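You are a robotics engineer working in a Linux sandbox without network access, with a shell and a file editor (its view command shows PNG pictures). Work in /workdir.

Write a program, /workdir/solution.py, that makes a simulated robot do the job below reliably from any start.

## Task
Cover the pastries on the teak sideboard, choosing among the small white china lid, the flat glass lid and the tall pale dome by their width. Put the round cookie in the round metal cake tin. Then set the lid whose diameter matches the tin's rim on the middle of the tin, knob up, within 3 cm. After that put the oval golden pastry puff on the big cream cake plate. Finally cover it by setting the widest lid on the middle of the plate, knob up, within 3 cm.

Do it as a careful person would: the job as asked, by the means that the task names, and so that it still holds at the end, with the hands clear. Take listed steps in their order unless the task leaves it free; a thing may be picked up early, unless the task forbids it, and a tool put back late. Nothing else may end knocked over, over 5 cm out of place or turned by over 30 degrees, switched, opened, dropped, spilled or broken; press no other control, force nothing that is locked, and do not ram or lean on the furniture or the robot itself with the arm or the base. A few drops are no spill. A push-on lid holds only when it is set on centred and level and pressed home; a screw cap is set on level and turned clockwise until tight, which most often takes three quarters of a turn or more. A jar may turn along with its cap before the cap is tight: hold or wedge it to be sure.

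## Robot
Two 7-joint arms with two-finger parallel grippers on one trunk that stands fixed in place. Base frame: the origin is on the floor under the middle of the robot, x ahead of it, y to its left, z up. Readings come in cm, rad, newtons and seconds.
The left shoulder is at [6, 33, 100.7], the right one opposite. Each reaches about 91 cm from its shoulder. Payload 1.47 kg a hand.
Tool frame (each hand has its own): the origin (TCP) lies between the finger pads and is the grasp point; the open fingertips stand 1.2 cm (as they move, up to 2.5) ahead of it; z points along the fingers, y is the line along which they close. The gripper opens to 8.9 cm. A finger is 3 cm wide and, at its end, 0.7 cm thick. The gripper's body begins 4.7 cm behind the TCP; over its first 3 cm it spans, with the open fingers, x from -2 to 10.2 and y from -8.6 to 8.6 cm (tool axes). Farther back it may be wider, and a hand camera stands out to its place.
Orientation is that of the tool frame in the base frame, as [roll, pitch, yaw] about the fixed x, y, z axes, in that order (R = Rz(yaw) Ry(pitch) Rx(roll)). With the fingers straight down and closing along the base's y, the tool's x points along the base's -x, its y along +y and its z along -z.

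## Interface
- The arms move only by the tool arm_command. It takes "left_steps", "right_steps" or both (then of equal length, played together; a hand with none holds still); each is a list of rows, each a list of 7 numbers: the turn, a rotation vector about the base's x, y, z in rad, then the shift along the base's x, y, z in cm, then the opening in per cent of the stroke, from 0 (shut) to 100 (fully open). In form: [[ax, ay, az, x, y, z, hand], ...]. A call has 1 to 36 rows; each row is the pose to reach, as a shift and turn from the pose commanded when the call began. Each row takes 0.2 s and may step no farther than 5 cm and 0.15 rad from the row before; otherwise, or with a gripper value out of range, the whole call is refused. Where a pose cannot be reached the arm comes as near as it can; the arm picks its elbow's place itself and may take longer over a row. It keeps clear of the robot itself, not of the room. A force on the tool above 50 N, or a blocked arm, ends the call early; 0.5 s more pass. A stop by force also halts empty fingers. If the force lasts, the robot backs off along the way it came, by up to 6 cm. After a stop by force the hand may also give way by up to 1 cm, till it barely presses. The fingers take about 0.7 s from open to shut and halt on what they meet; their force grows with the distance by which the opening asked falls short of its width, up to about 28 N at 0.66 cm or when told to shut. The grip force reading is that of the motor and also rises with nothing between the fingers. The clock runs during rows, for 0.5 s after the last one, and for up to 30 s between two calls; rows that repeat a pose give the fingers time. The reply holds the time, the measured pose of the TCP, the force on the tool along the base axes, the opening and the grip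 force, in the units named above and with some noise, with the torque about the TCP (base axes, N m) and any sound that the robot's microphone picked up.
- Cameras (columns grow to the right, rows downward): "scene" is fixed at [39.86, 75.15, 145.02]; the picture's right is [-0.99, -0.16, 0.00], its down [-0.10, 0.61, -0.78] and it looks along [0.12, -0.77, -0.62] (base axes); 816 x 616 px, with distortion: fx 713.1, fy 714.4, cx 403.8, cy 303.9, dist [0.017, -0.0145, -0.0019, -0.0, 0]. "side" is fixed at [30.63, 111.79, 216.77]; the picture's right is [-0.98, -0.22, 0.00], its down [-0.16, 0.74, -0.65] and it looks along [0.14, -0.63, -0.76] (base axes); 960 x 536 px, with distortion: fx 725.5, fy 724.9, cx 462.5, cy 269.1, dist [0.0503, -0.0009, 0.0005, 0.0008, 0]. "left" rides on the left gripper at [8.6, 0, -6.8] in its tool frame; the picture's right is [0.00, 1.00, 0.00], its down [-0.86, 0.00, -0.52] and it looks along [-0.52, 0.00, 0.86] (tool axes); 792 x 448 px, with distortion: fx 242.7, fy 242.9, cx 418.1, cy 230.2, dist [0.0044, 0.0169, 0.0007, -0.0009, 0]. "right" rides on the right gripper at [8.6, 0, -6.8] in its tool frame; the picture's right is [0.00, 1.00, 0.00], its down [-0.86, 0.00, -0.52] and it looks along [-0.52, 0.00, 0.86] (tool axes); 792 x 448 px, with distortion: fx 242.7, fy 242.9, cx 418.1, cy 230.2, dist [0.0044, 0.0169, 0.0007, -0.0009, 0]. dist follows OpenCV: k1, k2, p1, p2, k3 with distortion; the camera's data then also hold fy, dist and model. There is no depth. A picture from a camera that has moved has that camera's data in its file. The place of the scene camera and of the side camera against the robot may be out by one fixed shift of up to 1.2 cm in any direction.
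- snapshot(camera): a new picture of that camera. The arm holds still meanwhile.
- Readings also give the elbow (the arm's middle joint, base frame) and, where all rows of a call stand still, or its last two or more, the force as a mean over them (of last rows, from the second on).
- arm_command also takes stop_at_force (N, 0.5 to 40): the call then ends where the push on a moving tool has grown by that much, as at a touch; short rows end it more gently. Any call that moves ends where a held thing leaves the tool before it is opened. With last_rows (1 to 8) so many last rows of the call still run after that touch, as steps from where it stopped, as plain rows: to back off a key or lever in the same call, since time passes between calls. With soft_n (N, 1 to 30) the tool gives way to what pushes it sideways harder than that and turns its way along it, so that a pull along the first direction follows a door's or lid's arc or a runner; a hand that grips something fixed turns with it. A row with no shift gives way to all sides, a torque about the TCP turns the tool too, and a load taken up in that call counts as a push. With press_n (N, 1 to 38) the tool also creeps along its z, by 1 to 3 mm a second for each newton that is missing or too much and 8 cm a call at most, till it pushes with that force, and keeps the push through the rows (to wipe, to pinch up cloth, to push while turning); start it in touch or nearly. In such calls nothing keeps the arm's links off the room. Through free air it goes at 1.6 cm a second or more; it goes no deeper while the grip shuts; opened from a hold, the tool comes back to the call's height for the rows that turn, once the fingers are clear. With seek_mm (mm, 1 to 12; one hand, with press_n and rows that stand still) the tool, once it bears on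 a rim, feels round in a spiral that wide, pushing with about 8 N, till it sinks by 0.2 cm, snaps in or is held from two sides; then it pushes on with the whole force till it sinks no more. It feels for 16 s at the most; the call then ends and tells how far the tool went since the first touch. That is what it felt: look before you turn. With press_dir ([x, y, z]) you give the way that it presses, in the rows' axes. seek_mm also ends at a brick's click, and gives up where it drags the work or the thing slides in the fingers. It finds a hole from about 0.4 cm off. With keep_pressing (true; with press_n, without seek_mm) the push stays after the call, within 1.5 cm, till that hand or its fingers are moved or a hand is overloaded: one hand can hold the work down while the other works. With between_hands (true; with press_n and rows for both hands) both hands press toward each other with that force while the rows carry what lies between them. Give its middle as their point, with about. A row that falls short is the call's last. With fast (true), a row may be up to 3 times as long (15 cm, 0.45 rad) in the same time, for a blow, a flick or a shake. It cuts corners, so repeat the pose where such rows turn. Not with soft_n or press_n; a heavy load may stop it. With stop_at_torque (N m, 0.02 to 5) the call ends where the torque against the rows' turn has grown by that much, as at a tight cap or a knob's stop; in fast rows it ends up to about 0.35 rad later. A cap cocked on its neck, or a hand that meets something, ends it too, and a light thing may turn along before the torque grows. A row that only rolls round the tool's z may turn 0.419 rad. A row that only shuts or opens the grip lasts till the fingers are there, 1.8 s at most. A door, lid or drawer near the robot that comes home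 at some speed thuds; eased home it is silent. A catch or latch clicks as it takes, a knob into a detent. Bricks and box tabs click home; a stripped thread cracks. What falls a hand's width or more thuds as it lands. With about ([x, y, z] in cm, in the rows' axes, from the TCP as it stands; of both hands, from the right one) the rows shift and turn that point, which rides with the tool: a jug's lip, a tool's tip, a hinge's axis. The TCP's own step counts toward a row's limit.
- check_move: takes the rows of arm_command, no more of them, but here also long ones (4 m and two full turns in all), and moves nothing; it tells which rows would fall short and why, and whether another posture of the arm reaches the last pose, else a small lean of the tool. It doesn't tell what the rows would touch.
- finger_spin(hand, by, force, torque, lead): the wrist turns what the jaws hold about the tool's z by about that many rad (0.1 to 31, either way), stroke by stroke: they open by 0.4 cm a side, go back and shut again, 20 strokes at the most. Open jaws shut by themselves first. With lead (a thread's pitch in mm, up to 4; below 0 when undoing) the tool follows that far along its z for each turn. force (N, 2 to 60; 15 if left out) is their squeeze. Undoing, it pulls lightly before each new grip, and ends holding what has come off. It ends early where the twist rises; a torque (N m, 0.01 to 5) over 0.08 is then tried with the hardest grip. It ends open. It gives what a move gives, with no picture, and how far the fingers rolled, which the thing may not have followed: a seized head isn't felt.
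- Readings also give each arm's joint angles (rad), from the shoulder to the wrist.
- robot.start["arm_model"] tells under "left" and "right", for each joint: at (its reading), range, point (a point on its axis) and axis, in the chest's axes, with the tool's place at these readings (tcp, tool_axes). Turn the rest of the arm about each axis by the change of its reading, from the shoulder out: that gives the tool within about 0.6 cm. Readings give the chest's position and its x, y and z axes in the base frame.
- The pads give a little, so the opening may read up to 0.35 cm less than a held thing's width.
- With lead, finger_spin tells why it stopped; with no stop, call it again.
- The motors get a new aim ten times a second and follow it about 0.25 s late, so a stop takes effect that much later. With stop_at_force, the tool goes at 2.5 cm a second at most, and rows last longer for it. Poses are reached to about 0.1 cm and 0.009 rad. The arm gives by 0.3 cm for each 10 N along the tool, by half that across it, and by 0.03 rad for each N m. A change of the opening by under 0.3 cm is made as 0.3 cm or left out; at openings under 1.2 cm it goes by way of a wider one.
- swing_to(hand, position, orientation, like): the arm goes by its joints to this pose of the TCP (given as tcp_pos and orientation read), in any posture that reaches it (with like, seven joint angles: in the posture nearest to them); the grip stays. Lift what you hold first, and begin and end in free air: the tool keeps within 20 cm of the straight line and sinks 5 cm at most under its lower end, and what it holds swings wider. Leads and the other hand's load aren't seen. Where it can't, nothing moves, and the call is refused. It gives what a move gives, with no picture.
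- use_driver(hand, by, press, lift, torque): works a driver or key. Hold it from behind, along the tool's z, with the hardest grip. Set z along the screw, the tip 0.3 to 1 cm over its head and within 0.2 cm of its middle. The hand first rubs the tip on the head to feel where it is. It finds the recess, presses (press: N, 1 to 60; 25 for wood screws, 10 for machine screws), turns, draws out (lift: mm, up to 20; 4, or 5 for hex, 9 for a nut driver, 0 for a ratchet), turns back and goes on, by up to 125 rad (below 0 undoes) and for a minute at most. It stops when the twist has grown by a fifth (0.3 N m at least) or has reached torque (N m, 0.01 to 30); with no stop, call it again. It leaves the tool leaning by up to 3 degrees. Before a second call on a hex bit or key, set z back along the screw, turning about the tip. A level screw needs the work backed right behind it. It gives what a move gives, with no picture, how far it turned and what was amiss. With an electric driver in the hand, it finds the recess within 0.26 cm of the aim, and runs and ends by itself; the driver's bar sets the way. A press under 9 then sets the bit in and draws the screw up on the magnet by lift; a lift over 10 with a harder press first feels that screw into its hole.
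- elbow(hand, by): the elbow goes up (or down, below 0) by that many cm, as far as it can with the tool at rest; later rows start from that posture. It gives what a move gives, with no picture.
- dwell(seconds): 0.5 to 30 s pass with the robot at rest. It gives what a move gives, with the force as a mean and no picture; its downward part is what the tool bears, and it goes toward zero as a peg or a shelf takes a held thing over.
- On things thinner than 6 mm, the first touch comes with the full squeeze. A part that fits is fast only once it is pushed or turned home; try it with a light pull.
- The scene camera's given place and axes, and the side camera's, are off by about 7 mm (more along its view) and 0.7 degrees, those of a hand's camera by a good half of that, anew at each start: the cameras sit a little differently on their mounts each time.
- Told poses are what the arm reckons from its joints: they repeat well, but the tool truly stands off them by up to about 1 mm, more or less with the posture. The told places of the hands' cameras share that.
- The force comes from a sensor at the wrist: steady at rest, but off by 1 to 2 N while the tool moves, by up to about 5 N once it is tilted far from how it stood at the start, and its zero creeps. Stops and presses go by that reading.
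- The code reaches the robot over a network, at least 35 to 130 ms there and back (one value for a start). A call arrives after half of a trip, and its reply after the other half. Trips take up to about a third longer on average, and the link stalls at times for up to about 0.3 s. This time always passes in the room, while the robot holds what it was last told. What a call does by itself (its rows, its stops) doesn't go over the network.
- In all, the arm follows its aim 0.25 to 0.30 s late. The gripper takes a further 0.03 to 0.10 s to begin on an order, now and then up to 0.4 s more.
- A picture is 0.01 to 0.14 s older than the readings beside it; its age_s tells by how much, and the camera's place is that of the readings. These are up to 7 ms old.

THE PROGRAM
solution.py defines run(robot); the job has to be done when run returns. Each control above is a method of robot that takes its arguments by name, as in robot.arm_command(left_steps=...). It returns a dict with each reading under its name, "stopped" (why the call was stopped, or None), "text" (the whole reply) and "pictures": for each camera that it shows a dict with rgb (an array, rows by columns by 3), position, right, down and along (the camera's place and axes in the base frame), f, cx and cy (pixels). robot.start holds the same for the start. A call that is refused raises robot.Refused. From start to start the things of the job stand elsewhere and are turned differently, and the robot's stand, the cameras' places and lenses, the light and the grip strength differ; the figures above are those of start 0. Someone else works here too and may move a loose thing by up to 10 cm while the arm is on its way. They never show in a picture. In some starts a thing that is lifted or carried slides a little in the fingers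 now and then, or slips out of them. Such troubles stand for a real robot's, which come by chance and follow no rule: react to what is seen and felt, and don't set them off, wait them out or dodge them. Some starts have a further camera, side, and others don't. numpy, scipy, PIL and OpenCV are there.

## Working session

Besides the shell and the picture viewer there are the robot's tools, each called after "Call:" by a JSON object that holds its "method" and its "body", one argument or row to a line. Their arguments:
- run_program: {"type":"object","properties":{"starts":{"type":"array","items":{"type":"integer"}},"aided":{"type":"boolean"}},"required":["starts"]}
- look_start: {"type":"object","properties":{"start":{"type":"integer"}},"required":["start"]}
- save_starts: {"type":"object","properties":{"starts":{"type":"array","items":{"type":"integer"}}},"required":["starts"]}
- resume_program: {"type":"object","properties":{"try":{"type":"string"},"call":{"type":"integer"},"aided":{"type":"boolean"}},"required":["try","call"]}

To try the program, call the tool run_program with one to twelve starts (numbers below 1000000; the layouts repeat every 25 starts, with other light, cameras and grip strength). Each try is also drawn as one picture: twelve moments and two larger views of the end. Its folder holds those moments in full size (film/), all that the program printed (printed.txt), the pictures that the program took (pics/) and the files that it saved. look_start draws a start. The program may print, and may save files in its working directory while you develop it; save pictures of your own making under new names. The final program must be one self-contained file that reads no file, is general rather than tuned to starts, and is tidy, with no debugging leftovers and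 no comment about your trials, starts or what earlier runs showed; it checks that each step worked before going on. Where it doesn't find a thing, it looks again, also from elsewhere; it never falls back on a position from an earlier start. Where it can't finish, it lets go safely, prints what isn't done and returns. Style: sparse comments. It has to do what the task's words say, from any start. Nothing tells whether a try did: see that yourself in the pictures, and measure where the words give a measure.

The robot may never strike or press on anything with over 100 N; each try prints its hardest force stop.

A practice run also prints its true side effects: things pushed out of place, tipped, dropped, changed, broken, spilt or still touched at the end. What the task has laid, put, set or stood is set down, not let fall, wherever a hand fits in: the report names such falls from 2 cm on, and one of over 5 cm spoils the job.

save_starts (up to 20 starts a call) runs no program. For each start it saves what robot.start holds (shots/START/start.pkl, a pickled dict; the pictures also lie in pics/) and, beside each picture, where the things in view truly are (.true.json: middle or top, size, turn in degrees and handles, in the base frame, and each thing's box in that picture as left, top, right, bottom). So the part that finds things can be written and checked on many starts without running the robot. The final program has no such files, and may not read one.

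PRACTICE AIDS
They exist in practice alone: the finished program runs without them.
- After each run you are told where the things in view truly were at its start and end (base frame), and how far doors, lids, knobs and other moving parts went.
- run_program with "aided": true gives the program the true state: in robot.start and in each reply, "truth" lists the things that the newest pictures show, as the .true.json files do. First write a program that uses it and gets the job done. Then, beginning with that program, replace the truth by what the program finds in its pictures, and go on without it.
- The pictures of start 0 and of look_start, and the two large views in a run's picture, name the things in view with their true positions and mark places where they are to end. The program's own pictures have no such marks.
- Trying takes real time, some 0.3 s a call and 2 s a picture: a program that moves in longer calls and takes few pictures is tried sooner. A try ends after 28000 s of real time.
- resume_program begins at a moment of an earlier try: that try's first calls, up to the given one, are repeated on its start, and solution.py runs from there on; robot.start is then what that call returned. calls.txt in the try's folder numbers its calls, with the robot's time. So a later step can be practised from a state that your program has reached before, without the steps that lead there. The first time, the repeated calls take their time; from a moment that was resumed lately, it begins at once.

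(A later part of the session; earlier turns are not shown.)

```bash
cd /workdir; cat src/c_motion.py
```

```text
class Body:
    """The robot's readings, and moves that keep clear of the room."""

    def __init__(self, robot):
        self.robot, self.reading = robot, robot.start
        self.arms = {hand: Arm(robot.start, hand) for hand in HANDS}
        self.asked = {hand: min(self.gap(hand), STROKE) for hand in HANDS}
        self.things = known_things()
        self.room, self.hand = None, "left"

    def gap(self, hand):
        return self.reading[hand + "_finger_gap"]

    def squeeze(self, hand):
        return self.reading[hand + "_finger_force"]

    def joints(self, hand):
        return np.array(self.reading[hand + "_joint angles"])

    def bearing(self, hand, point):
        """Direction of a point from the shoulder: the heading at which the wrist is in mid range."""
        x, y = point[:2] - self.arms[hand].points[0, :2]
        return np.arctan2(y, x)

    def pose(self, hand):
        """The measured pose, its heading counted the way round that the wrist is wound."""
        tcp, (roll, pitch, yaw) = np.array(self.reading[hand + "_tcp_pos"]), self.reading[hand + "_orientation"]
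        wound = self.bearing(hand, tcp) + self.arms[hand].side * self.joints(hand)[6]
        return np.array([*tcp, wrap(roll - np.pi), -pitch, wound + wrap(yaw - wound)])

    def bulk(self, hand):
        middles, radii = self.arms[hand].spheres(self.arms[hand].forward(self.joints(hand)[None]), self.gap(hand))
        return middles[0], radii

    def solids(self, but=None):
        parts = [part for thing in self.things if thing.at is not None and thing is not but for part in thing.solids()]
        return np.r_[self.room.furniture, np.reshape(parts, (-1, 8))]

    def parked(self, hand):
        """Solids that stand for an arm when it is parked."""
        x, y, _ = HOMES[hand]
        return np.array([[x, y, 126, 0, 0, 16, 8, 0], [5, 1.1 * y, 118, 0, 0, 24, 14, 0]])

    def send(self, hand, rows, **guard):
        openings = np.full(len(rows), 100 * np.clip(self.asked[hand] / STROKE, 0, 1))
        self.reading = self.robot.arm_command(**{hand + "_steps": np.c_[rows, openings].tolist()}, **guard)
        return self.reading["stopped"]

    def set_gap(self, hand, gap):
        self.asked[hand] = float(gap)
        self.send(hand, np.zeros((1, 6)))

    def move(self, hand, keys, stride=3.5, **guard):
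        """Go through the key poses; gives the reason if the arm stopped early."""
        here = self.pose(hand)
        poses = between(np.vstack([here, keys]), stride, 0.13)
        for part in np.array_split(poses, -(-len(poses) // 22)):
            turns = Rotation.from_matrix(tool_axes(part) @ tool_axes(here).T).as_rotvec()
            stopped = self.send(hand, np.c_[turns, part[:, :3] - here[:3]], **guard)
            here = self.pose(hand)
            if stopped:
                return stopped
            if np.abs((here - part[-1]) * [1, 1, 1, 10, 10, 10]).max() > 0.8:
                return "the arm fell short"
        return None

    def go(self, hand, keys, **how):
        stopped = self.move(hand, keys, **how)
        if stopped:
            raise Stuck(stopped)

    def strain(self, hand, keys, gap, solids, lead_in=False):
        """Cost of leading the hand through key poses [path, key, pose]: closeness to solids and lack of reach."""
        arm, keys = self.arms[hand], np.concatenate([np.tile(self.pose(hand), (len(keys), 1, 1)), keys], 1)
        skip = between(keys[:, :2], 9, 0.5).shape[1] - 1 if lead_in else 0
        frames, misses = arm.follow(self.joints(hand), between(keys, 9, 0.5))
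        middles, radii = arm.spheres([part[:, skip:] for part in frames], np.reshape(gap, (-1, 1)))
        clear = np.stack([(outside(*gaps) - radii.astype(np.float32)).min(-1) for gaps in self.room.gaps(middles, solids)], -1)
        close = np.maximum(0, 3.5 - clear) ** 2
        spare = arm.reach - np.linalg.norm(frames[2][:, skip:, 5] - arm.points[0], axis=-1).max(1)
        return (close.max(1).sum(1) + 2 * close.mean(1).sum(1) + 200 * np.maximum(0, -clear.min((1, 2)))
                + 10 * np.maximum(0, 1.5 - spare) ** 2 + 400 * np.maximum(0, misses[:, skip:].max(1) - 0.1) + 3 * misses.max(1))

    def travel(self, hand, goal, but=None):
        """Take the empty hand to a pose by the clearest way with two turning points."""
        here, (middles, radii) = self.pose(hand), self.bulk(other(hand))
        keep = radii > 1.9
        solids = np.r_[self.solids(but), np.c_[middles, 0 * middles[:, :2], radii + 1, radii + 1, 0 * radii][keep][::2]]

        def keys(trials):
            shares = np.array([[1 / 3], [2 / 3]])
            vias = here + shares * (goal - here) + trials.reshape(-1, 2, 6)
            vias[..., 2] = np.maximum(vias[..., 2], TOP + 10)
            return np.concatenate([vias, np.tile(goal, (len(trials), 1, 1))], 1)

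        def cost(trials):
            legs = np.diff(keys(trials), axis=1, prepend=np.tile(here, (len(trials), 1, 1)))
            rows = np.maximum(np.linalg.norm(legs[..., :3], axis=-1) / 3.5, np.linalg.norm(legs[..., 3:], axis=-1) / 0.13)
            return self.strain(hand, keys(trials), self.gap(hand), solids) + 0.3 * rows.sum(1)

        reach = np.tile([14, 14, 12, 0.1, 0.5, 0.6], 2)
        best, value = search(cost, -reach, reach, usual=0, size=64)
        if value > 2 * HOPELESS:
            raise Stuck(f"no clear way for the {hand} hand")
        self.go(hand, keys(best[None])[0])

    def park(self, hand):
        """Draw a hand back beside its shoulder, out of the other's way."""
        home, here = HOMES[hand], self.pose(hand)
        if np.linalg.norm(here[:3] - home) < 12:
            return

        def cost(trials):
            effort = np.linalg.norm(trials[:, :3] - home, axis=1) + 3 * np.abs(trials[:, 3:] - here[3:]).sum(1)
            return self.strain(hand, trials[:, None], self.gap(hand), self.solids(), lead_in=True) + effort

        self.travel(hand, search(cost, [*home - 6, 0, -0.2, -2.8], [*home + 6, 0, 0.5, 2.8], size=48)[0])

    def take_up(self, hand):
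        self.park(other(hand))
        self.hand = hand

    def watch(self, point, height):
        """Bring a hand camera to look down on a point from about this height, its picture lying along the sideboard."""
        def cost(hand, trials):
            tool, solids = tool_axes(trials), np.r_[self.solids(), self.parked(other(hand))]
            ray = point - trials[:, :3] - tool @ [8.6, 0, -6.8]
            aim = (ray * (tool @ [-0.28, 0, 0.96])).sum(1) / np.linalg.norm(ray, axis=1)
            view = 600 * (1 - aim) + 25 * (ray[:, :2] ** 2).sum(1) / height ** 2 + 0.2 * (ray[:, 2] + height) ** 2
            return (self.strain(hand, trials[:, None], self.gap(hand), solids, lead_in=True) + view
                    + 12 * (trials[:, 5] - self.room.heading) ** 2)

        low, high = [*point + [-35, -25, height - 22], 0, 0, -2.5], [*point + [5, 25, height], 0, 0.9, 2.5]
        plans = {hand: search(lambda trials: cost(hand, trials), low, high, size=64, rounds=6) for hand in HANDS}
        hand = min(HANDS, key=lambda hand: plans[hand][1] + 25 * (hand != self.hand))
        self.take_up(hand)
        self.travel(hand, plans[hand][0])


def other(hand):
    return HANDS[hand == "left"]
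```

```bash
cd /workdir; cat src/d_job.py
```

```text
@dataclass
class Grip:
    hand: str
    thing: Thing
    heading: float
    tilt: float
    roll: float
    swing: float        # turn between taking and setting down
    short: float        # how far short of the middle it is set down, to spare reach
    aside: np.ndarray   # shift of the hover pose

    def __post_init__(self):
        self.span = self.thing.span(self.heading)

    def pose(self, base):
        return tipped(grip_pose(self.thing, base, self.roll, self.tilt, self.heading, self.span), base, self.thing.lean)

    def setting(self, base):
        return grip_pose(self.thing, base, self.roll, self.tilt, self.heading + self.swing, self.span)

    def hover(self):
        return backed_off(self.pose(self.thing.at), 6, 4) + self.aside

    def shaky(self):
        return self.span > 2.2 * self.thing.pinch[1] or abs(self.roll) > 0.15


class Job(Sight):
    def __init__(self, robot):
        super().__init__(robot)
        self.mishaps, self.trail = [], []
        self.undone = ["cookie into the tin", "matching lid on the tin", "puff onto the plate", "widest lid on the plate"]

    def in_place(self, thing, vessel):
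        if thing.lost or vessel.lost:
            return False
        off = thing.at - vessel.seat(thing)
        room = 2.0 if thing.knob else vessel.radius - thing.radius if vessel.height > 3 else 4.0
        return np.hypot(*off[:2]) < room and abs(off[2]) < 1 and np.hypot(*thing.lean) < 0.15

    def covered(self, item):
        """Whether a lid lies over this vessel or pastry."""
        return not item.knob and any(lid.knob and not lid.lost and lid.at[2] > item.at[2] - 0.5
                                     and np.linalg.norm((lid.at - item.at)[:2]) < lid.radius - 2 for lid in self.things)

    def way_out(self, thing, goal):
        """Places for the thing's base: eased up, drawn out from what hems it in, raised, and over the goal."""
        solids, low = self.solids(thing), thing.at[2] + 2.15
        fixed = np.arange(len(solids)) < len(FURNITURE)
        bottoms, tops = solids[:, 2] - solids[:, 5], solids[:, 2] + solids[:, 5]
        beside = (tops > low - 0.2) & (bottoms < low + thing.height)
        above = fixed & (bottoms < low + thing.height + 10)
        nested = any(level < thing.radius - 1 for level, _ in self.room.gaps(thing.at, solids[beside & ~fixed]))
        dip = thing.radius * np.sin(np.hypot(*thing.lean))

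        def places(trials):
            stops = np.stack([0 * trials[:, :2], trials[:, :2], trials[:, 2:], 0 * trials[:, :2] + (goal - thing.at)[:2]], 1)
            stops = np.concatenate([stops, 0 * stops[..., :1]], -1) + thing.at
            shares = np.linspace(0, 1, 11)[1:, None]
            points = stops[:, :-1, None] + np.diff(stops, axis=1)[:, :, None] * shares
            gaps = np.stack([level for level, _ in self.room.gaps(points, solids)], -1) - thing.radius
            under = np.where((gaps[:, 2].min(1) < 1.5) & ~fixed, tops, 0).max(1)
            return stops, gaps, np.maximum(np.maximum(under, goal[2] + 1) + 1.4 + dip, low)

        def cost(trials):
            stops, gaps, height = places(trials)
            close = np.maximum(0, 2.5 - gaps) ** 2 + 10 * np.maximum(0, 0.5 - gaps)
            tight = close[:, :2][..., beside].reshape(len(trials), 20, -1)
            cramped = (np.maximum(0, [[6], [14]] - (gaps[:, :2, -1][..., above] + thing.radius)) * [[0.6], [0.25]]) ** 2
            brink = np.maximum(0, thing.radius + 5 - self.room.from_base(stops[:, 1:3])[..., 0]) ** 2
            return ((tight.max(1) + tight.mean(1)).sum(1) + 3 * close[:, 1, -1][:, above].sum(1) + cramped.sum((1, 2))
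                    + close[:, 2][..., above].max(1).sum(1) + 0.3 * height + 0.5 * brink.sum(1)
                    + 0.15 * np.linalg.norm(np.diff(stops[:, :3], axis=1), axis=-1).sum(1))

        best = np.zeros(4) if nested else search(cost, [-5, -5, -18, -18], [5, 5, 18, 18], usual=0, size=256, rounds=6)[0]
        (stops,), (gaps,), (height,) = places(best[None])
        overhung = gaps[:2][..., above & ~beside].min(initial=9) < 1.5
        path = stops[[0, 1, 2, 2, 3]]
        path[:, 2] = [low - 1.1, low, low if overhung else height, height, height]
        return path

    def shortfall(self, grip, goal):
        toward = (self.arms[grip.hand].points[0] - goal) * [1, 1, 0]
        return np.multiply.outer(grip.short, toward / np.linalg.norm(toward))

    def setting_poses(self, grip, goal, height):
        """Over the goal, on it, and drawn back from it."""
        place = goal + self.shortfall(grip, goal)
        down = grip.setting(place)
        return [down + (height - goal[2]) * UP, down, backed_off(down, 5, 5)]

    def plan_grip(self, hand, thing, goal, path, size):
        """The best way for this hand to take the thing and to set it down, with its cost."""
        solids = np.r_[self.solids(thing), self.parked(other(hand))]
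        easy, here = self.bearing(hand, thing.at), self.pose(hand)
        tilts, roll, liking = ((0, 1.35), 0, 0.8) if thing.knob else ((-0.65, 1.0), 0.25, 0)
        if thing.height < 1 and not thing.knob:
            tilts, roll = (-0.5, 0.5), 0

        def grips(trials):
            return Grip(hand, thing, *trials.T[:5], bundle(*trials.T[5:], 0, 0, 0, 0))

        def cost(trials):
            grip = grips(trials)
            keys = [grip.hover(), *(grip.pose(place) for place in (thing.at, *path[1:4]))]
            keys += self.setting_poses(grip, goal, path[4, 2])
            length, width = thing.pinch[:2]
            slant = (length ** 2 - width ** 2) * np.sin(2 * (grip.heading - thing.yaw)) * 2 / grip.span ** 2
            unease = ((8 if thing.knob else 20 if roll else 200) * (grip.tilt - liking) ** 2 + 300 * grip.roll ** 2 + np.abs(grip.swing)
                      + 6 * grip.short ** 2 + 0.15 * (grip.aside ** 2).sum(-1) + np.abs(grip.heading - here[5])
                      + 100 * slant ** 2 + 8 * (grip.span - 2 * width))
            return self.strain(hand, np.stack(keys, 1), thing.opening(grip.heading), solids, lead_in=True) + unease

        best, value = search(cost, [easy - 3, tilts[0], -roll, -1.7, 0, -5, -5],
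                             [easy + 3, tilts[1], roll, 1.7, 1.2 if thing.knob else 2.5, 5, 5],
                             [easy if thing.knob else np.nan, np.nan, np.nan, self.bearing(hand, goal) - easy, 0, 0, 0], size, rounds=6)
        return grips(best), value

    def choose_grip(self, thing, goal):
        """Plan for the hand at work; search harder, and for the other hand, while no good plan is found."""
        plans, path = [], self.way_out(thing, goal)
        for hand, size, good in ((self.hand, 96, 25), (other(self.hand), 96, 40), (self.hand, 400, 60), (other(self.hand), 400, 0)):
            grip, value = self.plan_grip(hand, thing, goal, path, size)
            plans.append((value + 12 * (hand != self.hand) + 20 * self.mishaps.count((hand, thing)), value, grip))
            rank, value, grip = min(plans, key=lambda plan: plan[0])
            if rank < good:
                break
        return grip, value

    def clearing(self, thing):
        """The most open spot nearby to which the thing could slide."""
        solids, shares = self.solids(thing), np.linspace(0, 1, 8)[:, None]
        standing = (solids[:, 2] - solids[:, 5] < thing.at[2] + thing.height) & (solids[:, 2] + solids[:, 5] > thing.at[2] + 0.5)

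        def crowding(trials):
            places = thing.at + shares * bundle(*trials.T, 0)[:, None]
            gaps = np.stack([level for level, _ in self.room.gaps(places, solids)], -1)
            scrape = np.maximum(0, np.minimum(gaps[:, 0], thing.radius + 1) - gaps.min(1))[:, standing]
            brink = np.maximum(0, thing.radius + 3.5 - self.room.from_base(places[:, -1])[:, 0])
            return ((np.maximum(0, thing.radius + 8 - gaps[:, -1]) ** 2).sum(1) + 100 * (scrape.sum(1) + brink)
                    + np.linalg.norm(trials, axis=1))

        return thing.at + np.append(search(crowding, [-12, -12], [12, 12])[0], 0)

    def draw_out(self, thing, goal):
        """Slide a thing that the fingers cannot get round to the goal, with shut fingertips on its top."""
        solids, shift = self.solids(thing), goal - thing.at
        lead = 0.6 * thing.radius * shift / np.linalg.norm(shift) if thing.knob else 0
        spot = thing.at + lead + [0, 0, thing.height]

        def poses(trials):
            touch = backed_off(bundle(*spot, 0, *trials.T), fingertip(0), 1.5 * np.abs(np.sin(trials[:, :1])))
            touch[:, :2] += (1.5 * np.sign(trials[:, 0]) * np.cos(trials[:, 0]))[:, None] * bundle(np.cos(trials[:, 1]), np.sin(trials[:, 1]))
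            end = touch + np.r_[shift, 0, 0, 0]
            return np.stack([backed_off(touch, 3, 4), touch + 2.5 * UP, touch, end, backed_off(end, 3, 5)], 1)

        plans = {hand: search(lambda trials: self.strain(hand, poses(trials), 0, np.r_[solids, self.parked(other(hand))], True),
                              [0, -3], [1.1, 3], size=48) for hand in HANDS}
        hand = min(HANDS, key=lambda hand: plans[hand][1] + 15 * (hand != self.hand))
        if plans[hand][1] > HOPELESS:
            raise Stuck(f"the {thing.name} is out of reach")
        hover, above, touch, end, clear = poses(plans[hand][0][None])[0]
        self.take_up(hand)
        self.asked[hand] = 0
        self.travel(hand, hover)
        if self.move(hand, [above, touch - UP], stride=0.4, stop_at_force=3) and self.pose(hand)[2] < touch[2] + 2:
            self.move(hand, self.pose(hand) + end - touch, stride=0.6, press_n=8 if thing.knob else 3, press_dir=[0, 0, -1])
            thing.at = goal
        self.move(hand, [self.pose(hand) + 2 * UP, backed_off(self.pose(hand), 3, 5)])

    def approach(self, grip):
        """Bring the open fingers round the thing, looking at each stage; False if anything there has moved."""
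        hand, thing = grip.hand, grip.thing
        near = [item for item in self.things if item is not thing and not item.lost and not self.covered(item)
                and np.linalg.norm(item.at - thing.at) < item.radius + thing.radius + 12]
        planned, place, yaw = [item.at for item in near], thing.at, thing.yaw
        self.take_up(hand)
        self.asked[hand] = float(thing.opening(grip.heading))
        self.travel(hand, grip.hover())
        views = [self.view(hand)]
        thing.lost = not self.find(thing, views)
        for item in near:
            self.check(item, views)

        def undisturbed(leeway):
            turned = thing.oval and abs(wrap(2 * (thing.yaw - yaw))) > 0.6
            return not thing.lost and not turned and np.linalg.norm(thing.at - place) < leeway

        if not undisturbed(1.2) or any(np.linalg.norm(item.at - before) > 1 for item, before in zip(near, planned)):
            return False
        clear = not self.move(hand, backed_off(grip.pose(thing.at), 2, 1), stop_at_force=8)
        thing.lost = not self.find(thing, [self.view(hand)])
        if clear and undisturbed(1.5):
            place, clear = thing.at, self.settle(grip)
            self.check(thing, [self.view(hand)])
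            if clear and undisturbed(0.7):
                thing.at = place
                return True
        if not clear:
            self.mishaps.append((hand, thing))
        self.move(hand, backed_off(self.pose(hand), 4, 4))
        return False

    def settle(self, grip):
        """Lower the fingers round the thing; for a flat one, so far that they rest on the top once they are closed."""
        hand, thing = grip.hand, grip.thing
        pose = grip.pose(thing.at)
        if thing.pinch[3] > 0:
            self.move(hand, [backed_off(pose, 2, 1), pose], stride=0.5, stop_at_force=5)
            return np.linalg.norm((self.pose(hand) - pose)[:3]) < 0.4
        growth = fingertip(grip.span) - fingertip(self.gap(hand))
        self.move(hand, [backed_off(pose, 2, 1), pose + 0.8 * UP], stride=0.5, stop_at_force=5)
        self.move(hand, pose - 0.7 * UP, stride=0.2, stop_at_force=3)
        touch = self.pose(hand)
        return touch[2] < pose[2] - growth + 0.45 and not self.move(hand, touch + (growth - 0.14) * UP)

    def holds(self, grip):
        return 1.2 * grip.thing.pinch[1] < self.gap(grip.hand) < grip.span + 0.8 and self.squeeze(grip.hand) > 1.6

    def pinch(self, grip):
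        """Close on a brittle pastry until it is held with 5 to 10 N; the jaws make a fine step only with a run-up."""
        gap = grip.span + 0.05
        while gap > 2 * grip.thing.pinch[1] - 0.9:
            self.set_gap(grip.hand, gap)
            force = self.squeeze(grip.hand)
            if force > 5:
                return
            if force > 1.6:
                self.set_gap(grip.hand, gap + 1)
            gap -= (7.5 - force) / 30 if force > 1.6 else JAW_STEP

    def carry(self, grip, keys, stride):
        stopped = self.move(grip.hand, keys, stride=stride)
        if self.holds(grip) and self.squeeze(grip.hand) < 3:
            self.set_gap(grip.hand, self.asked[grip.hand] - JAW_STEP)
        if not self.holds(grip):
            raise Stuck(f"the {grip.thing.name} slipped out")
        if stopped:
            raise Stuck(stopped)
        grip.thing.at = self.held_at(grip)
        self.trail += list(np.atleast_2d(keys))

    def aim(self, grip, goal, height):
        """Choose anew how to turn the held thing on its way to a goal that has moved."""
        solids, turned = self.solids(grip.thing), self.pose(grip.hand)[5] - grip.heading

        def cost(trials):
            grip.swing, grip.short = trials.T
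            keys = np.stack(self.setting_poses(grip, goal, height), 1)
            return self.strain(grip.hand, keys, grip.span + 1, solids) + np.abs(grip.swing - turned) + 6 * grip.short ** 2

        (grip.swing, grip.short), value = search(cost, [turned - 1.7, 0], [turned + 1.7, 1.2 if grip.thing.knob else 2.5], size=32)
        if value > HOPELESS:
            raise Stuck(f"the place for the {grip.thing.name} is out of reach")

    def lift(self, grip, path):
        self.held, self.trail = grip, [self.pose(grip.hand)]
        if grip.thing.knob:
            self.set_gap(grip.hand, 0)
        else:
            self.pinch(grip)
        if not self.holds(grip):
            raise Stuck(f"the fingers missed the {grip.thing.name}")
        self.carry(grip, grip.pose(path[0]), 0.5)
        self.carry(grip, [grip.pose(place) for place in path[1:4]], 1.5)

    def deliver(self, grip, vessel, height):
        thing, goal, arrived = grip.thing, vessel.seat(grip.thing), False
        for _ in range(8):
            self.check(vessel, self.views())
            moved, goal = np.linalg.norm(vessel.seat(thing) - goal), vessel.seat(thing)
            if moved > 1.5:
                self.aim(grip, goal, height)
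            over, down, _ = self.setting_poses(grip, goal, height)
            if arrived and moved < 0.8 and self.lower(grip, down[2]):
                return
            self.carry(grip, over, 2.5)
            arrived = True
        raise Stuck(f"the {thing.name} does not come to rest on the {vessel.name}")

    def lower(self, grip, level):
        """Go down until the held thing is borne; False if that is not felt with the hand at about this level."""
        hand, force = grip.hand, 4.5 if grip.thing.knob else 2.5
        for depth, stride, push in ((-1.8, 0.5, force + 2), (1, 0.3, force), (1, 0.3, force + 2)):
            pose = self.pose(hand)
            touched = self.move(hand, pose + (level - depth - pose[2]) * UP, stride=stride, stop_at_force=push)
            if not self.holds(grip) or depth > 0 and self.pose(hand)[2] < level + 0.6:
                break
        return not self.holds(grip) or touched and self.pose(hand)[2] < level + 1.6

    def release(self):
        grip, self.held = self.held, None
        hand, thing = grip.hand, grip.thing
        thing.yaw += self.pose(hand)[5] - grip.heading
        thing.at, thing.lean, thing.lost, thing.fell = self.held_at(grip), (0, 0), True, not self.holds(grip)
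        self.set_gap(hand, max(self.gap(hand), 2 * thing.pinch[1]) + (2.0 if thing.knob else 1.0))
        pose = self.pose(hand)
        self.move(hand, [backed_off(pose, 2, 1), backed_off(pose, 5, 5)])

    def held_at(self, grip):
        pose = self.pose(grip.hand)
        return pose[:3] - grip_pose(grip.thing, np.zeros(3), *pose[3:], grip.span)[:3]

    def put_back(self):
        """After a mishap: take what is still held back along its way, and set it down where it was."""
        grip = self.held
        if self.holds(grip):
            self.move(grip.hand, [*self.trail[:0:-1], self.trail[0] + 1.8 * UP], stride=1.5)
            self.lower(grip, self.trail[0][2])
        self.release()

    def try_once(self, thing, vessel):
        """Carry the thing to the vessel or, if it cannot be held well where it lies, only into the open."""
        goal, direct = vessel.seat(thing), True
        grip, cost = self.choose_grip(thing, goal)
        if (cost > HOPELESS or grip.shaky()) and thing.at[2] < TOP + 1.5:
            spot = self.clearing(thing)
            if np.linalg.norm(spot - thing.at) > 2:
                shifting, shifting_cost = self.choose_grip(thing, spot)
                if cost > HOPELESS or shifting_cost < cost + 30:
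                    goal, direct, grip, cost = spot, False, shifting, shifting_cost
        if cost > HOPELESS:
            if direct:
                raise Stuck(f"the {thing.name} is out of reach")
            self.draw_out(thing, goal)
        elif self.approach(grip):
            path = self.way_out(thing, goal)
            self.lift(grip, path)
            if direct:
                self.deliver(grip, vessel, path[4, 2])
            else:
                over, down, _ = self.setting_poses(grip, goal, path[4, 2])
                self.carry(grip, over, 1.5)
                self.lower(grip, down[2])
            self.release()

    def bring(self, thing, vessel):
        """Put the thing in or on the vessel, and see that it is there. If it fell there, it is set down anew."""
        for tries_left in range(11, -1, -1):
            for item in (vessel, thing):
                if item.lost and not self.seek(item):
                    raise Stuck(f"the {item.name} is nowhere to be seen")
            if self.in_place(thing, vessel) and not (thing.fell and tries_left > 3):
                return
            if not tries_left:
                raise Stuck(f"the {thing.name} could not be brought to the {vessel.name}")
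            try:
                self.try_once(thing, vessel)
            except Stuck as trouble:
                print(f"Trying again: {trouble}")
                self.mishaps.append((self.hand, thing))
                if self.held:
                    self.put_back()
            views = self.views()
            thing.lost = not self.find(thing, views)
            if not self.covered(vessel):
                self.check(vessel, views)

    def do(self):
        self.survey()
        cookie, puff, tin, plate, *lids = self.things
        lids = [lid for lid in lids if lid.width]
        if len(lids) < 2 or not tin.width:
            raise Stuck("the tin and the lids could not be measured")
        fitting, widest = min(lids, key=lambda lid: abs(lid.width - tin.width)), max(lids, key=lambda lid: lid.width)
        if fitting is widest or abs(fitting.width - tin.width) > 2:
            raise Stuck("no lid of the tin's width is to be seen")
        steps = [(cookie, tin), (fitting, tin), (puff, plate), (widest, plate)]
        for thing, vessel in steps:
            self.bring(thing, vessel)
            self.undone.pop(0)
        self.undone = ["the last check of both lids"]
        self.watch(self.room.to_base(MIDDLE), 38)
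        views = self.views()
        for lid, vessel in steps[1::2]:
            lid.lost = not self.find(lid, views)
            self.bring(lid, vessel)


def run(robot):
    job = Job(robot)
    try:
        job.do()
    except (Stuck, robot.Refused) as trouble:
        if job.held:
            job.put_back()
        print(f"Stopped: {trouble}. Not done: {'; '.join(job.undone)}.")
```

```bash
cd /workdir; cat src/b_view.py src/c_sight.py
```

```text
def ramp(value, low, high):
    return np.clip((value - low) / (high - low), 0, 1)


def white_balance(picture):
    """Gains that take a camera's colour cast off the room's plain surfaces, leaving the warm light."""
    pixels = np.array(picture["rgb"][::4, ::4], float).reshape(-1, 3)
    level = pixels.max(1)
    plain = pixels[(level > 70) & (level < 235) & (pixels.min(1) > 0.62 * level)]
    return np.float32([1.02, 1, 0.93] / np.median(plain / plain[:, 1:2], axis=0) if len(plain) > 500 else [1, 1, 1])


def surfaces(colour):
    """How much each pixel looks like each kind of surface, from 0 to 1."""
    red, green, blue = cv2.split(colour)
    level = np.maximum(np.maximum(red, green), blue) + 8
    reddish, yellowish = (red - green) / level, (green - blue) / level
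    plain = ramp(np.abs(reddish + yellowish), 0.46, 0.32) * ramp(np.abs(reddish), 0.22, 0.12)
    return {"golden": ramp(yellowish - reddish, -0.08, 0) * ramp(reddish + yellowish, 0.38, 0.48) * ramp(green, 12, 26),
            "wood": ramp(reddish, 0.14, 0.26) * ramp(yellowish - reddish, 0.1, 0) * ramp(yellowish, 0, 0.1),
            "pink": ramp(reddish, 0.35, 0.55) * ramp(yellowish, -0.05, -0.15) * ramp(red, 40, 70),
            "blue": ramp(reddish + yellowish, -0.25, -0.4) * ramp(reddish, -0.05, -0.15) * ramp(blue, 30, 50),
            "black": ramp(level, 90, 50),
            "pale": plain * ramp(green, 70, 130),
            "grey": plain * ramp(green, 18, 36) * (1 - 0.7 * ramp(green, 140, 190))}


def across(edges, spread, count):
    """Points [probe, offset, xyz] on both sides of straight edges."""
    start, end, way_out = np.reshape(edges, (-1, 3, 1, 1, 3)).swapaxes(0, 1)
    offsets = spread * np.array([[-1], [-2.5], [1], [2.5]])
    return (start + np.linspace(0, 1, count)[:, None, None] * (end - start) + offsets * way_out).reshape(-1, 4, 3)


def outline(rings, states, eye, offsets, count):
    """Points [state, probe, offset, xyz] across the silhouette of a thing. A state is place, yaw, lean and scale."""
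    turn = tipping(states[:, 4:6]) @ Rotation.from_euler("z", states[:, 3:4]).as_matrix()
    x, y, z = np.einsum("nab,na->bn", turn, eye - states[:, :3])[..., None, None]
    angles = np.arange(count)[:, None] * 2 * np.pi / count
    cos, sin, rings = np.cos(angles), np.sin(angles), np.array(rings, float)
    slope = ((rings[:, 0] - x) * cos - y * sin + rings[:, 1]) / np.maximum(z - rings[:, 2], 0.5)
    shift, radius, height = np.moveaxis(rings[slope.argmax(-1)], -1, 0)[..., None]
    radius = radius * states[:, 6, None, None] + offsets
    local = bundle(shift + radius * cos, radius * sin, height).reshape(len(states), -1, 3)
    return (states[:, None, :3] + local @ turn.swapaxes(1, 2)).reshape(*radius.shape, 3)


class View:
    """One picture, freed of its distortion. What cannot be seen in it is NaN, and counts neither for nor against a match."""

    def __init__(self, picture, gains):
        lens = np.array([[picture["f"], 0, picture["cx"]], [0, picture.get("fy", picture["f"]), picture["cy"]], [0, 0, 1]])
        rgb, dist = np.array(picture["rgb"], np.float32) * gains, np.array(picture.get("dist", np.zeros(5)), float)
        straight = cv2.initUndistortRectifyMap(lens, dist, None, lens, rgb.shape[1::-1], cv2.CV_32FC1)
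        colour = cv2.remap(cv2.GaussianBlur(rgb, (0, 0), 0.7), *straight, cv2.INTER_LINEAR, borderValue=(np.nan,) * 3)
        self.eye, self.focal = np.array(picture["position"], float), picture["f"]
        self.matrix = lens @ [picture[axis] for axis in ("right", "down", "along")]
        self.kinds, self.shades = surfaces(colour), colour[..., ::2] + 10

    def blank(self, middles, radii):
        height, width = self.shades.shape[:2]
        rows, columns = np.mgrid[2:height:4, 2:width:4]
        rays = (bundle(columns, rows, 1) @ np.linalg.inv(self.matrix).T).astype(np.float32)
        rays /= np.linalg.norm(rays, axis=-1, keepdims=True)
        middles = (middles - self.eye).astype(np.float32)
        tangents = (middles ** 2).sum(1) - radii ** 2
        blocked = (rays @ middles[tangents > 4].T > np.sqrt(tangents[tangents > 4])).any(-1)
        self.shades[cv2.resize(blocked.astype(np.uint8), (width, height), interpolation=cv2.INTER_NEAREST) > 0] = np.nan

    def pixels(self, points):
        image = (points - self.eye) @ self.matrix.T
        return np.clip(image[..., :2] / np.maximum(image[..., 2:], 0.1), -9999, 9999).astype(np.float32)

    def layer(self, kind, rivals=()):
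        """What is needed to match one kind of surface, without the things that could be mistaken for it."""
        layer = np.dstack([self.shades, self.kinds[kind], self.kinds["wood"] * (1 - self.kinds[kind])])
        for thing in rivals:
            rim = self.pixels(outline(thing.rings, thing.state()[None], self.eye, np.array([0.4]), 24)[0, :, 0])
            cv2.fillConvexPoly(layer, cv2.convexHull(rim.astype(np.int32)), (np.nan,) * 4)
        return layer

    def probe(self, layer, points):
        """For points [trial, probe, offset] across edges: the contrast, the kind and wood inside, and the kind outside."""
        pixels = self.pixels(points.reshape(len(points), -1, 3))
        values = cv2.remap(layer, pixels, None, cv2.INTER_LINEAR, borderValue=(np.nan,) * 4)
        inner, outer = np.moveaxis(values.reshape(*points.shape[:2], 2, -1, 4), (2, 4), (0, 1))
        level = np.maximum(inner[:2], outer[:2])
        step = np.abs(inner[:2] - outer[:2]) / np.maximum(level[..., :1], level[..., -1:])
        return step.max(0), inner[2], inner[3], outer[2]

    def match(self, layer, points):
        """From 1 where the kind of surface ends at these edges, to below 0 where bare wood shows instead."""
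        contrast, own, wood, _ = self.probe(layer, points)
        return np.nan_to_num(ramp(contrast, 0.1, 0.6) * own - 0.7 * wood).mean((1, 2))

    def likeness(self, layer, thing, states, slack=0):
        """How well the thing is seen in each state; with a slack of some cm the match is rough and quick."""
        pixel = np.linalg.norm(states[:, :3].mean(0) - self.eye) / self.focal

        def points(rings, count):
            spread = np.array([slack]) if slack else max(1.5 * pixel, 0.085 + 0.015 * rings[0][1]) * np.array([1, 2.5])
            return outline(rings, states, self.eye, np.r_[-spread, spread], count // 3 if slack else count)

        rim = self.match(layer, points(thing.rings, 48))
        if not thing.knob:
            return rim
        contrast, own, _, around = self.probe(layer, points([(0, thing.knob[0], thing.pinch[2])], 24))
        if thing.colour == "grey":      # the knob on the glass is dark; the others show only faintly
            return 0.6 * rim + 0.4 * np.nan_to_num(ramp(contrast, 0.1, 0.6) * around - own).mean((1, 2))
        return 0.85 * rim + 0.4 * np.nan_to_num(ramp(contrast, 0.02, 0.1) * own * around).mean((1, 2))


class Sight(Body):
    """Finds the room and the things in it."""

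    def __init__(self, robot):
        super().__init__(robot)
        self.cameras = [camera for camera in robot.start["pictures"] if camera not in HANDS]
        self.gains = {camera: white_balance(picture) for camera, picture in robot.start["pictures"].items()}
        self.errors = {camera: np.zeros(3) for camera in self.gains}
        self.trust, self.held = dict.fromkeys(HANDS, 0.4), None

    def view(self, camera, picture=None):
        view = View(picture or self.robot.snapshot(camera=camera)["pictures"][camera], self.gains[camera])
        if camera in HANDS:
            if self.trust[camera] < 0.85 and not self.held:
                self.align_with_fingers(camera, view)
            view.eye += tool_axes(self.pose(camera)) @ self.errors[camera]
        else:
            view.eye += self.errors[camera]
        for hand in HANDS:
            middles, radii = self.bulk(hand)
            view.blank(middles, radii + (0.1 if hand == camera else 1))
        return view

    def align_with_fingers(self, hand, view):
        """Learn how a hand's camera sits on its mount from where it sees the fingers."""
        pose, gap, layer = self.pose(hand), self.gap(hand), view.layer("black")
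        finger = across(FINGER, 0.075, 5) + [0, gap / 2, fingertip(gap)]
        points = np.r_[finger, finger * [1, -1, 1]]

        def cost(errors):
            return 0.02 * (errors ** 2).sum(1) - view.match(layer, (points - errors[:, None, None]) @ tool_axes(pose).T + pose[:3])

        error, value = search(cost, [-1.3] * 3, [1.3] * 3, size=192, rounds=7)
        if -value > self.trust[hand]:
            self.errors[hand], self.trust[hand] = error, -value

    def align_with_things(self, camera, view):
        """Learn the error of a fixed camera from the things that a hand's camera has placed."""
        layers = {thing: view.layer(thing.colour) for thing in self.things if thing.at is not None}

        def cost(errors, slack):
            shifts = np.c_[errors, np.zeros((len(errors), 4))]
            return -sum(view.likeness(layer, thing, thing.state() - shifts, slack) for thing, layer in layers.items())

        rough, _ = search(lambda errors: cost(errors, 0.9), [-3.5] * 3, [3.5] * 3)
        self.errors[camera], _ = search(lambda errors: cost(errors, 0), rough - 1.5, rough + 1.5, size=64, rounds=5)
        view.eye += self.errors[camera]

    def find_room(self, views):
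        """Match the furniture's edges; a trial gives the sideboard's middle, and its heading in degrees."""
        layers = [(view, view.layer(kind), edges) for view in views for kind, edges in LANDMARKS.items()]

        def cost(trials, spread, count):
            turns = Rotation.from_euler("z", -trials[:, 2:], degrees=True).as_matrix()[:, None]
            middles = bundle(trials[:, 0], trials[:, 1], TOP)[:, None, None]
            return -sum(len(edges) * view.match(layer, (across(edges, spread, count) - MIDDLE) @ turns + middles)
                        for view, layer, edges in layers)

        if self.room:
            best = np.array([*self.room.to_base(MIDDLE)[:2], np.degrees(self.room.heading)])
        else:
            best, _ = search(lambda trials: cost(trials, 3, 4), [35, -55, -65], [90, 55, 65], size=2048, rounds=3)
        for spread in (1, 0.3):
            reach = spread * np.array([6, 9, 7])
            best, _ = search(lambda trials: cost(trials, spread, 10), best - reach, best + reach)
        heading = np.radians(best[2])
        self.room = Room(*best[:2] - Rotation.from_euler("z", heading).apply(MIDDLE)[:2], heading)

    def resting(self, thing, trials):
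        """The states in which the thing comes to rest at these places: level, or leaning on another thing.

        The heights and leans of the trials are corrections, which count only where it may lie askew.
        """
        rests, radius = np.zeros((len(trials), 7)), thing.radius
        for under in self.things:
            if (thing.pinch and not under.lost and under not in (thing, self.held and self.held.thing)
                    and under.radius > max(4, 0.8 * radius) and (thing.at is None or under.at[2] < thing.at[2] + 0.5)):
                x, y = (under.at[:2] - trials[:, :2]).T
                away, rise = np.hypot(x, y) + 1e-6, under.seat(thing)[2] - TOP
                hollow = thing.height > 3
                pivot = (away ** 2 + radius ** 2 - under.radius ** 2) / (2 * away) if hollow else away - under.radius
                slope = np.where(pivot < 0, 0, np.minimum(rise / (radius + np.abs(pivot)), 0.8))
                height, angle = np.where(pivot < 0, rise, radius * slope), np.arcsin(slope)
                higher = (pivot < (0.9 * radius if thing.knob else 0)) & (height > rests[:, 2])
                rests[higher] = bundle(0, 0, height, 0, angle * y / away, -angle * x / away, 0)[higher]
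        states = trials + rests + [0, 0, TOP, 0, 0, 0, 0]
        level = (np.hypot(rests[:, 4], rests[:, 5]) == 0) & (not (thing.fell and thing.knob))
        states[level] -= trials[level] * [0, 0, 1, 0, 1, 1, 0]
        return states

    def guesses(self, thing):
        """Trials spread over the sideboard, or round the thing's last place."""
        yaws = np.arange(4 if thing.oval else 1) * np.pi / 4
        depth, along, yaw = (part.ravel() for part in np.meshgrid(np.arange(2, 46), np.arange(88), yaws))
        trials = np.c_[self.room.to_base(bundle(depth, along, 0)), bundle(yaw, 0, 0, 1)]
        return trials if thing.lost else trials[np.linalg.norm(trials[:, :2] - thing.at[:2], axis=1) < 16]

    def fit(self, thing, views, measure=False):
        """The state in which the thing is seen best, how well, and how well it is seen at its last place."""
        rivals = [item for item in self.things if item is not thing and not item.lost and not item.floor
                  and ((item.colour == "golden") == (thing.colour == "golden") or self.held and item is self.held.thing)]
        layers = [view.layer(thing.colour, rivals) for view in views]

        def cost(trials, slack=0):
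            states = self.resting(thing, trials)
            seen = np.array([view.likeness(layer, thing, states, slack) for view, layer in zip(views, layers)])
            return ((trials * [0, 0, 0.1, 0, 1, 1, 0]) ** 2).sum(1) - (seen * np.abs(seen)).sum(0)

        def refined(trial):
            leaning = self.resting(thing, trial[None] + [0, 0, 0, 0, 0.01, 0, 0])[0, 4:6].any()
            reach = np.array([1.5, 1.5, 2 * leaning, 0.5 * thing.oval, 0.2 * leaning, 0.2 * leaning, 0.08 * measure])
            return search(cost, trial - reach, trial + reach, trial, size=8 * np.count_nonzero(reach) ** 2 + 16, rounds=6)

        fits, before = [], 0
        if thing.at is not None:
            last = thing.state() * [1, 1, 0, 1, 0, 0, 1]
            fits, before = [refined(last)], cost(last[None])[0]
        if thing.lost or fits[0][1] > -0.3 * len(views):
            trials = self.guesses(thing)
            rough = cost(trials, 0.45 + 0.05 * thing.radius) if len(trials) else []
            for _ in range(min(4, len(trials))):
                peak = trials[rough.argmin()]
                rough[np.linalg.norm(trials[:, :2] - peak[:2], axis=1) < 2.5] = np.inf
                fits.append(refined(peak))
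        best, value = min(fits, key=lambda fit: fit[1])
        return self.resting(thing, best[None])[0], *np.sqrt(np.maximum(0, [-value, -before]))

    def find(self, thing, views, measure=False):
        """Update where the thing lies, and if asked its width; False if it is not seen."""
        state, clearness, _ = self.fit(thing, views, measure)
        if clearness > SEEN:
            thing.settle(state)
            if measure:
                thing.width = 2 * thing.rings[0][1] * state[6]
        return clearness > SEEN

    def check(self, thing, views):
        """Update the place of a thing that may be half hidden, but only if it is clearly seen elsewhere."""
        state, clearness, before = self.fit(thing, views)
        if clearness > max(SEEN + 0.1, before + 0.2):
            thing.settle(state)

    def views(self):
        return [self.view(camera) for camera in (self.hand, *self.cameras)]

    def seek(self, thing, measure=False):
        """Look for a thing over the whole sideboard, from one place after another."""
        thing.lost = True
        stations = [] if thing.at is None else [np.append(self.room.from_base(thing.at)[:2], TOP)]
        for station in stations + [MIDDLE + shift for shift in ([0, 0, 0], [0, -20, 0], [0, 25, 0], [12, -5, 0])]:
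            try:
                self.watch(self.room.to_base(station), 34)
            except Stuck:
                continue
            if self.find(thing, self.views(), measure):
                return True
        return False

    def survey(self):
        """Find the room and the things in the first pictures, then measure them from above."""
        first = {camera: self.view(camera, picture) for camera, picture in self.robot.start["pictures"].items()}
        self.find_room(first.values())
        for thing in reversed(self.things):
            self.find(thing, first.values())
        middle = np.mean([thing.at for thing in self.things if thing.floor and not thing.lost] or [self.room.to_base(MIDDLE)], 0)
        self.hand = min(HANDS, key=lambda hand: np.linalg.norm(middle - self.arms[hand].points[0]))
        self.watch(self.room.to_base(MIDDLE), 38)
        above = self.view(self.hand)
        missing = [thing for thing in reversed(self.things) if not self.find(thing, [above], measure=True)]
        for camera in self.cameras:
            self.align_with_things(camera, first[camera])
        self.find_room([above, *first.values()])
        for thing in missing:
            self.seek(thing, measure=True)
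```

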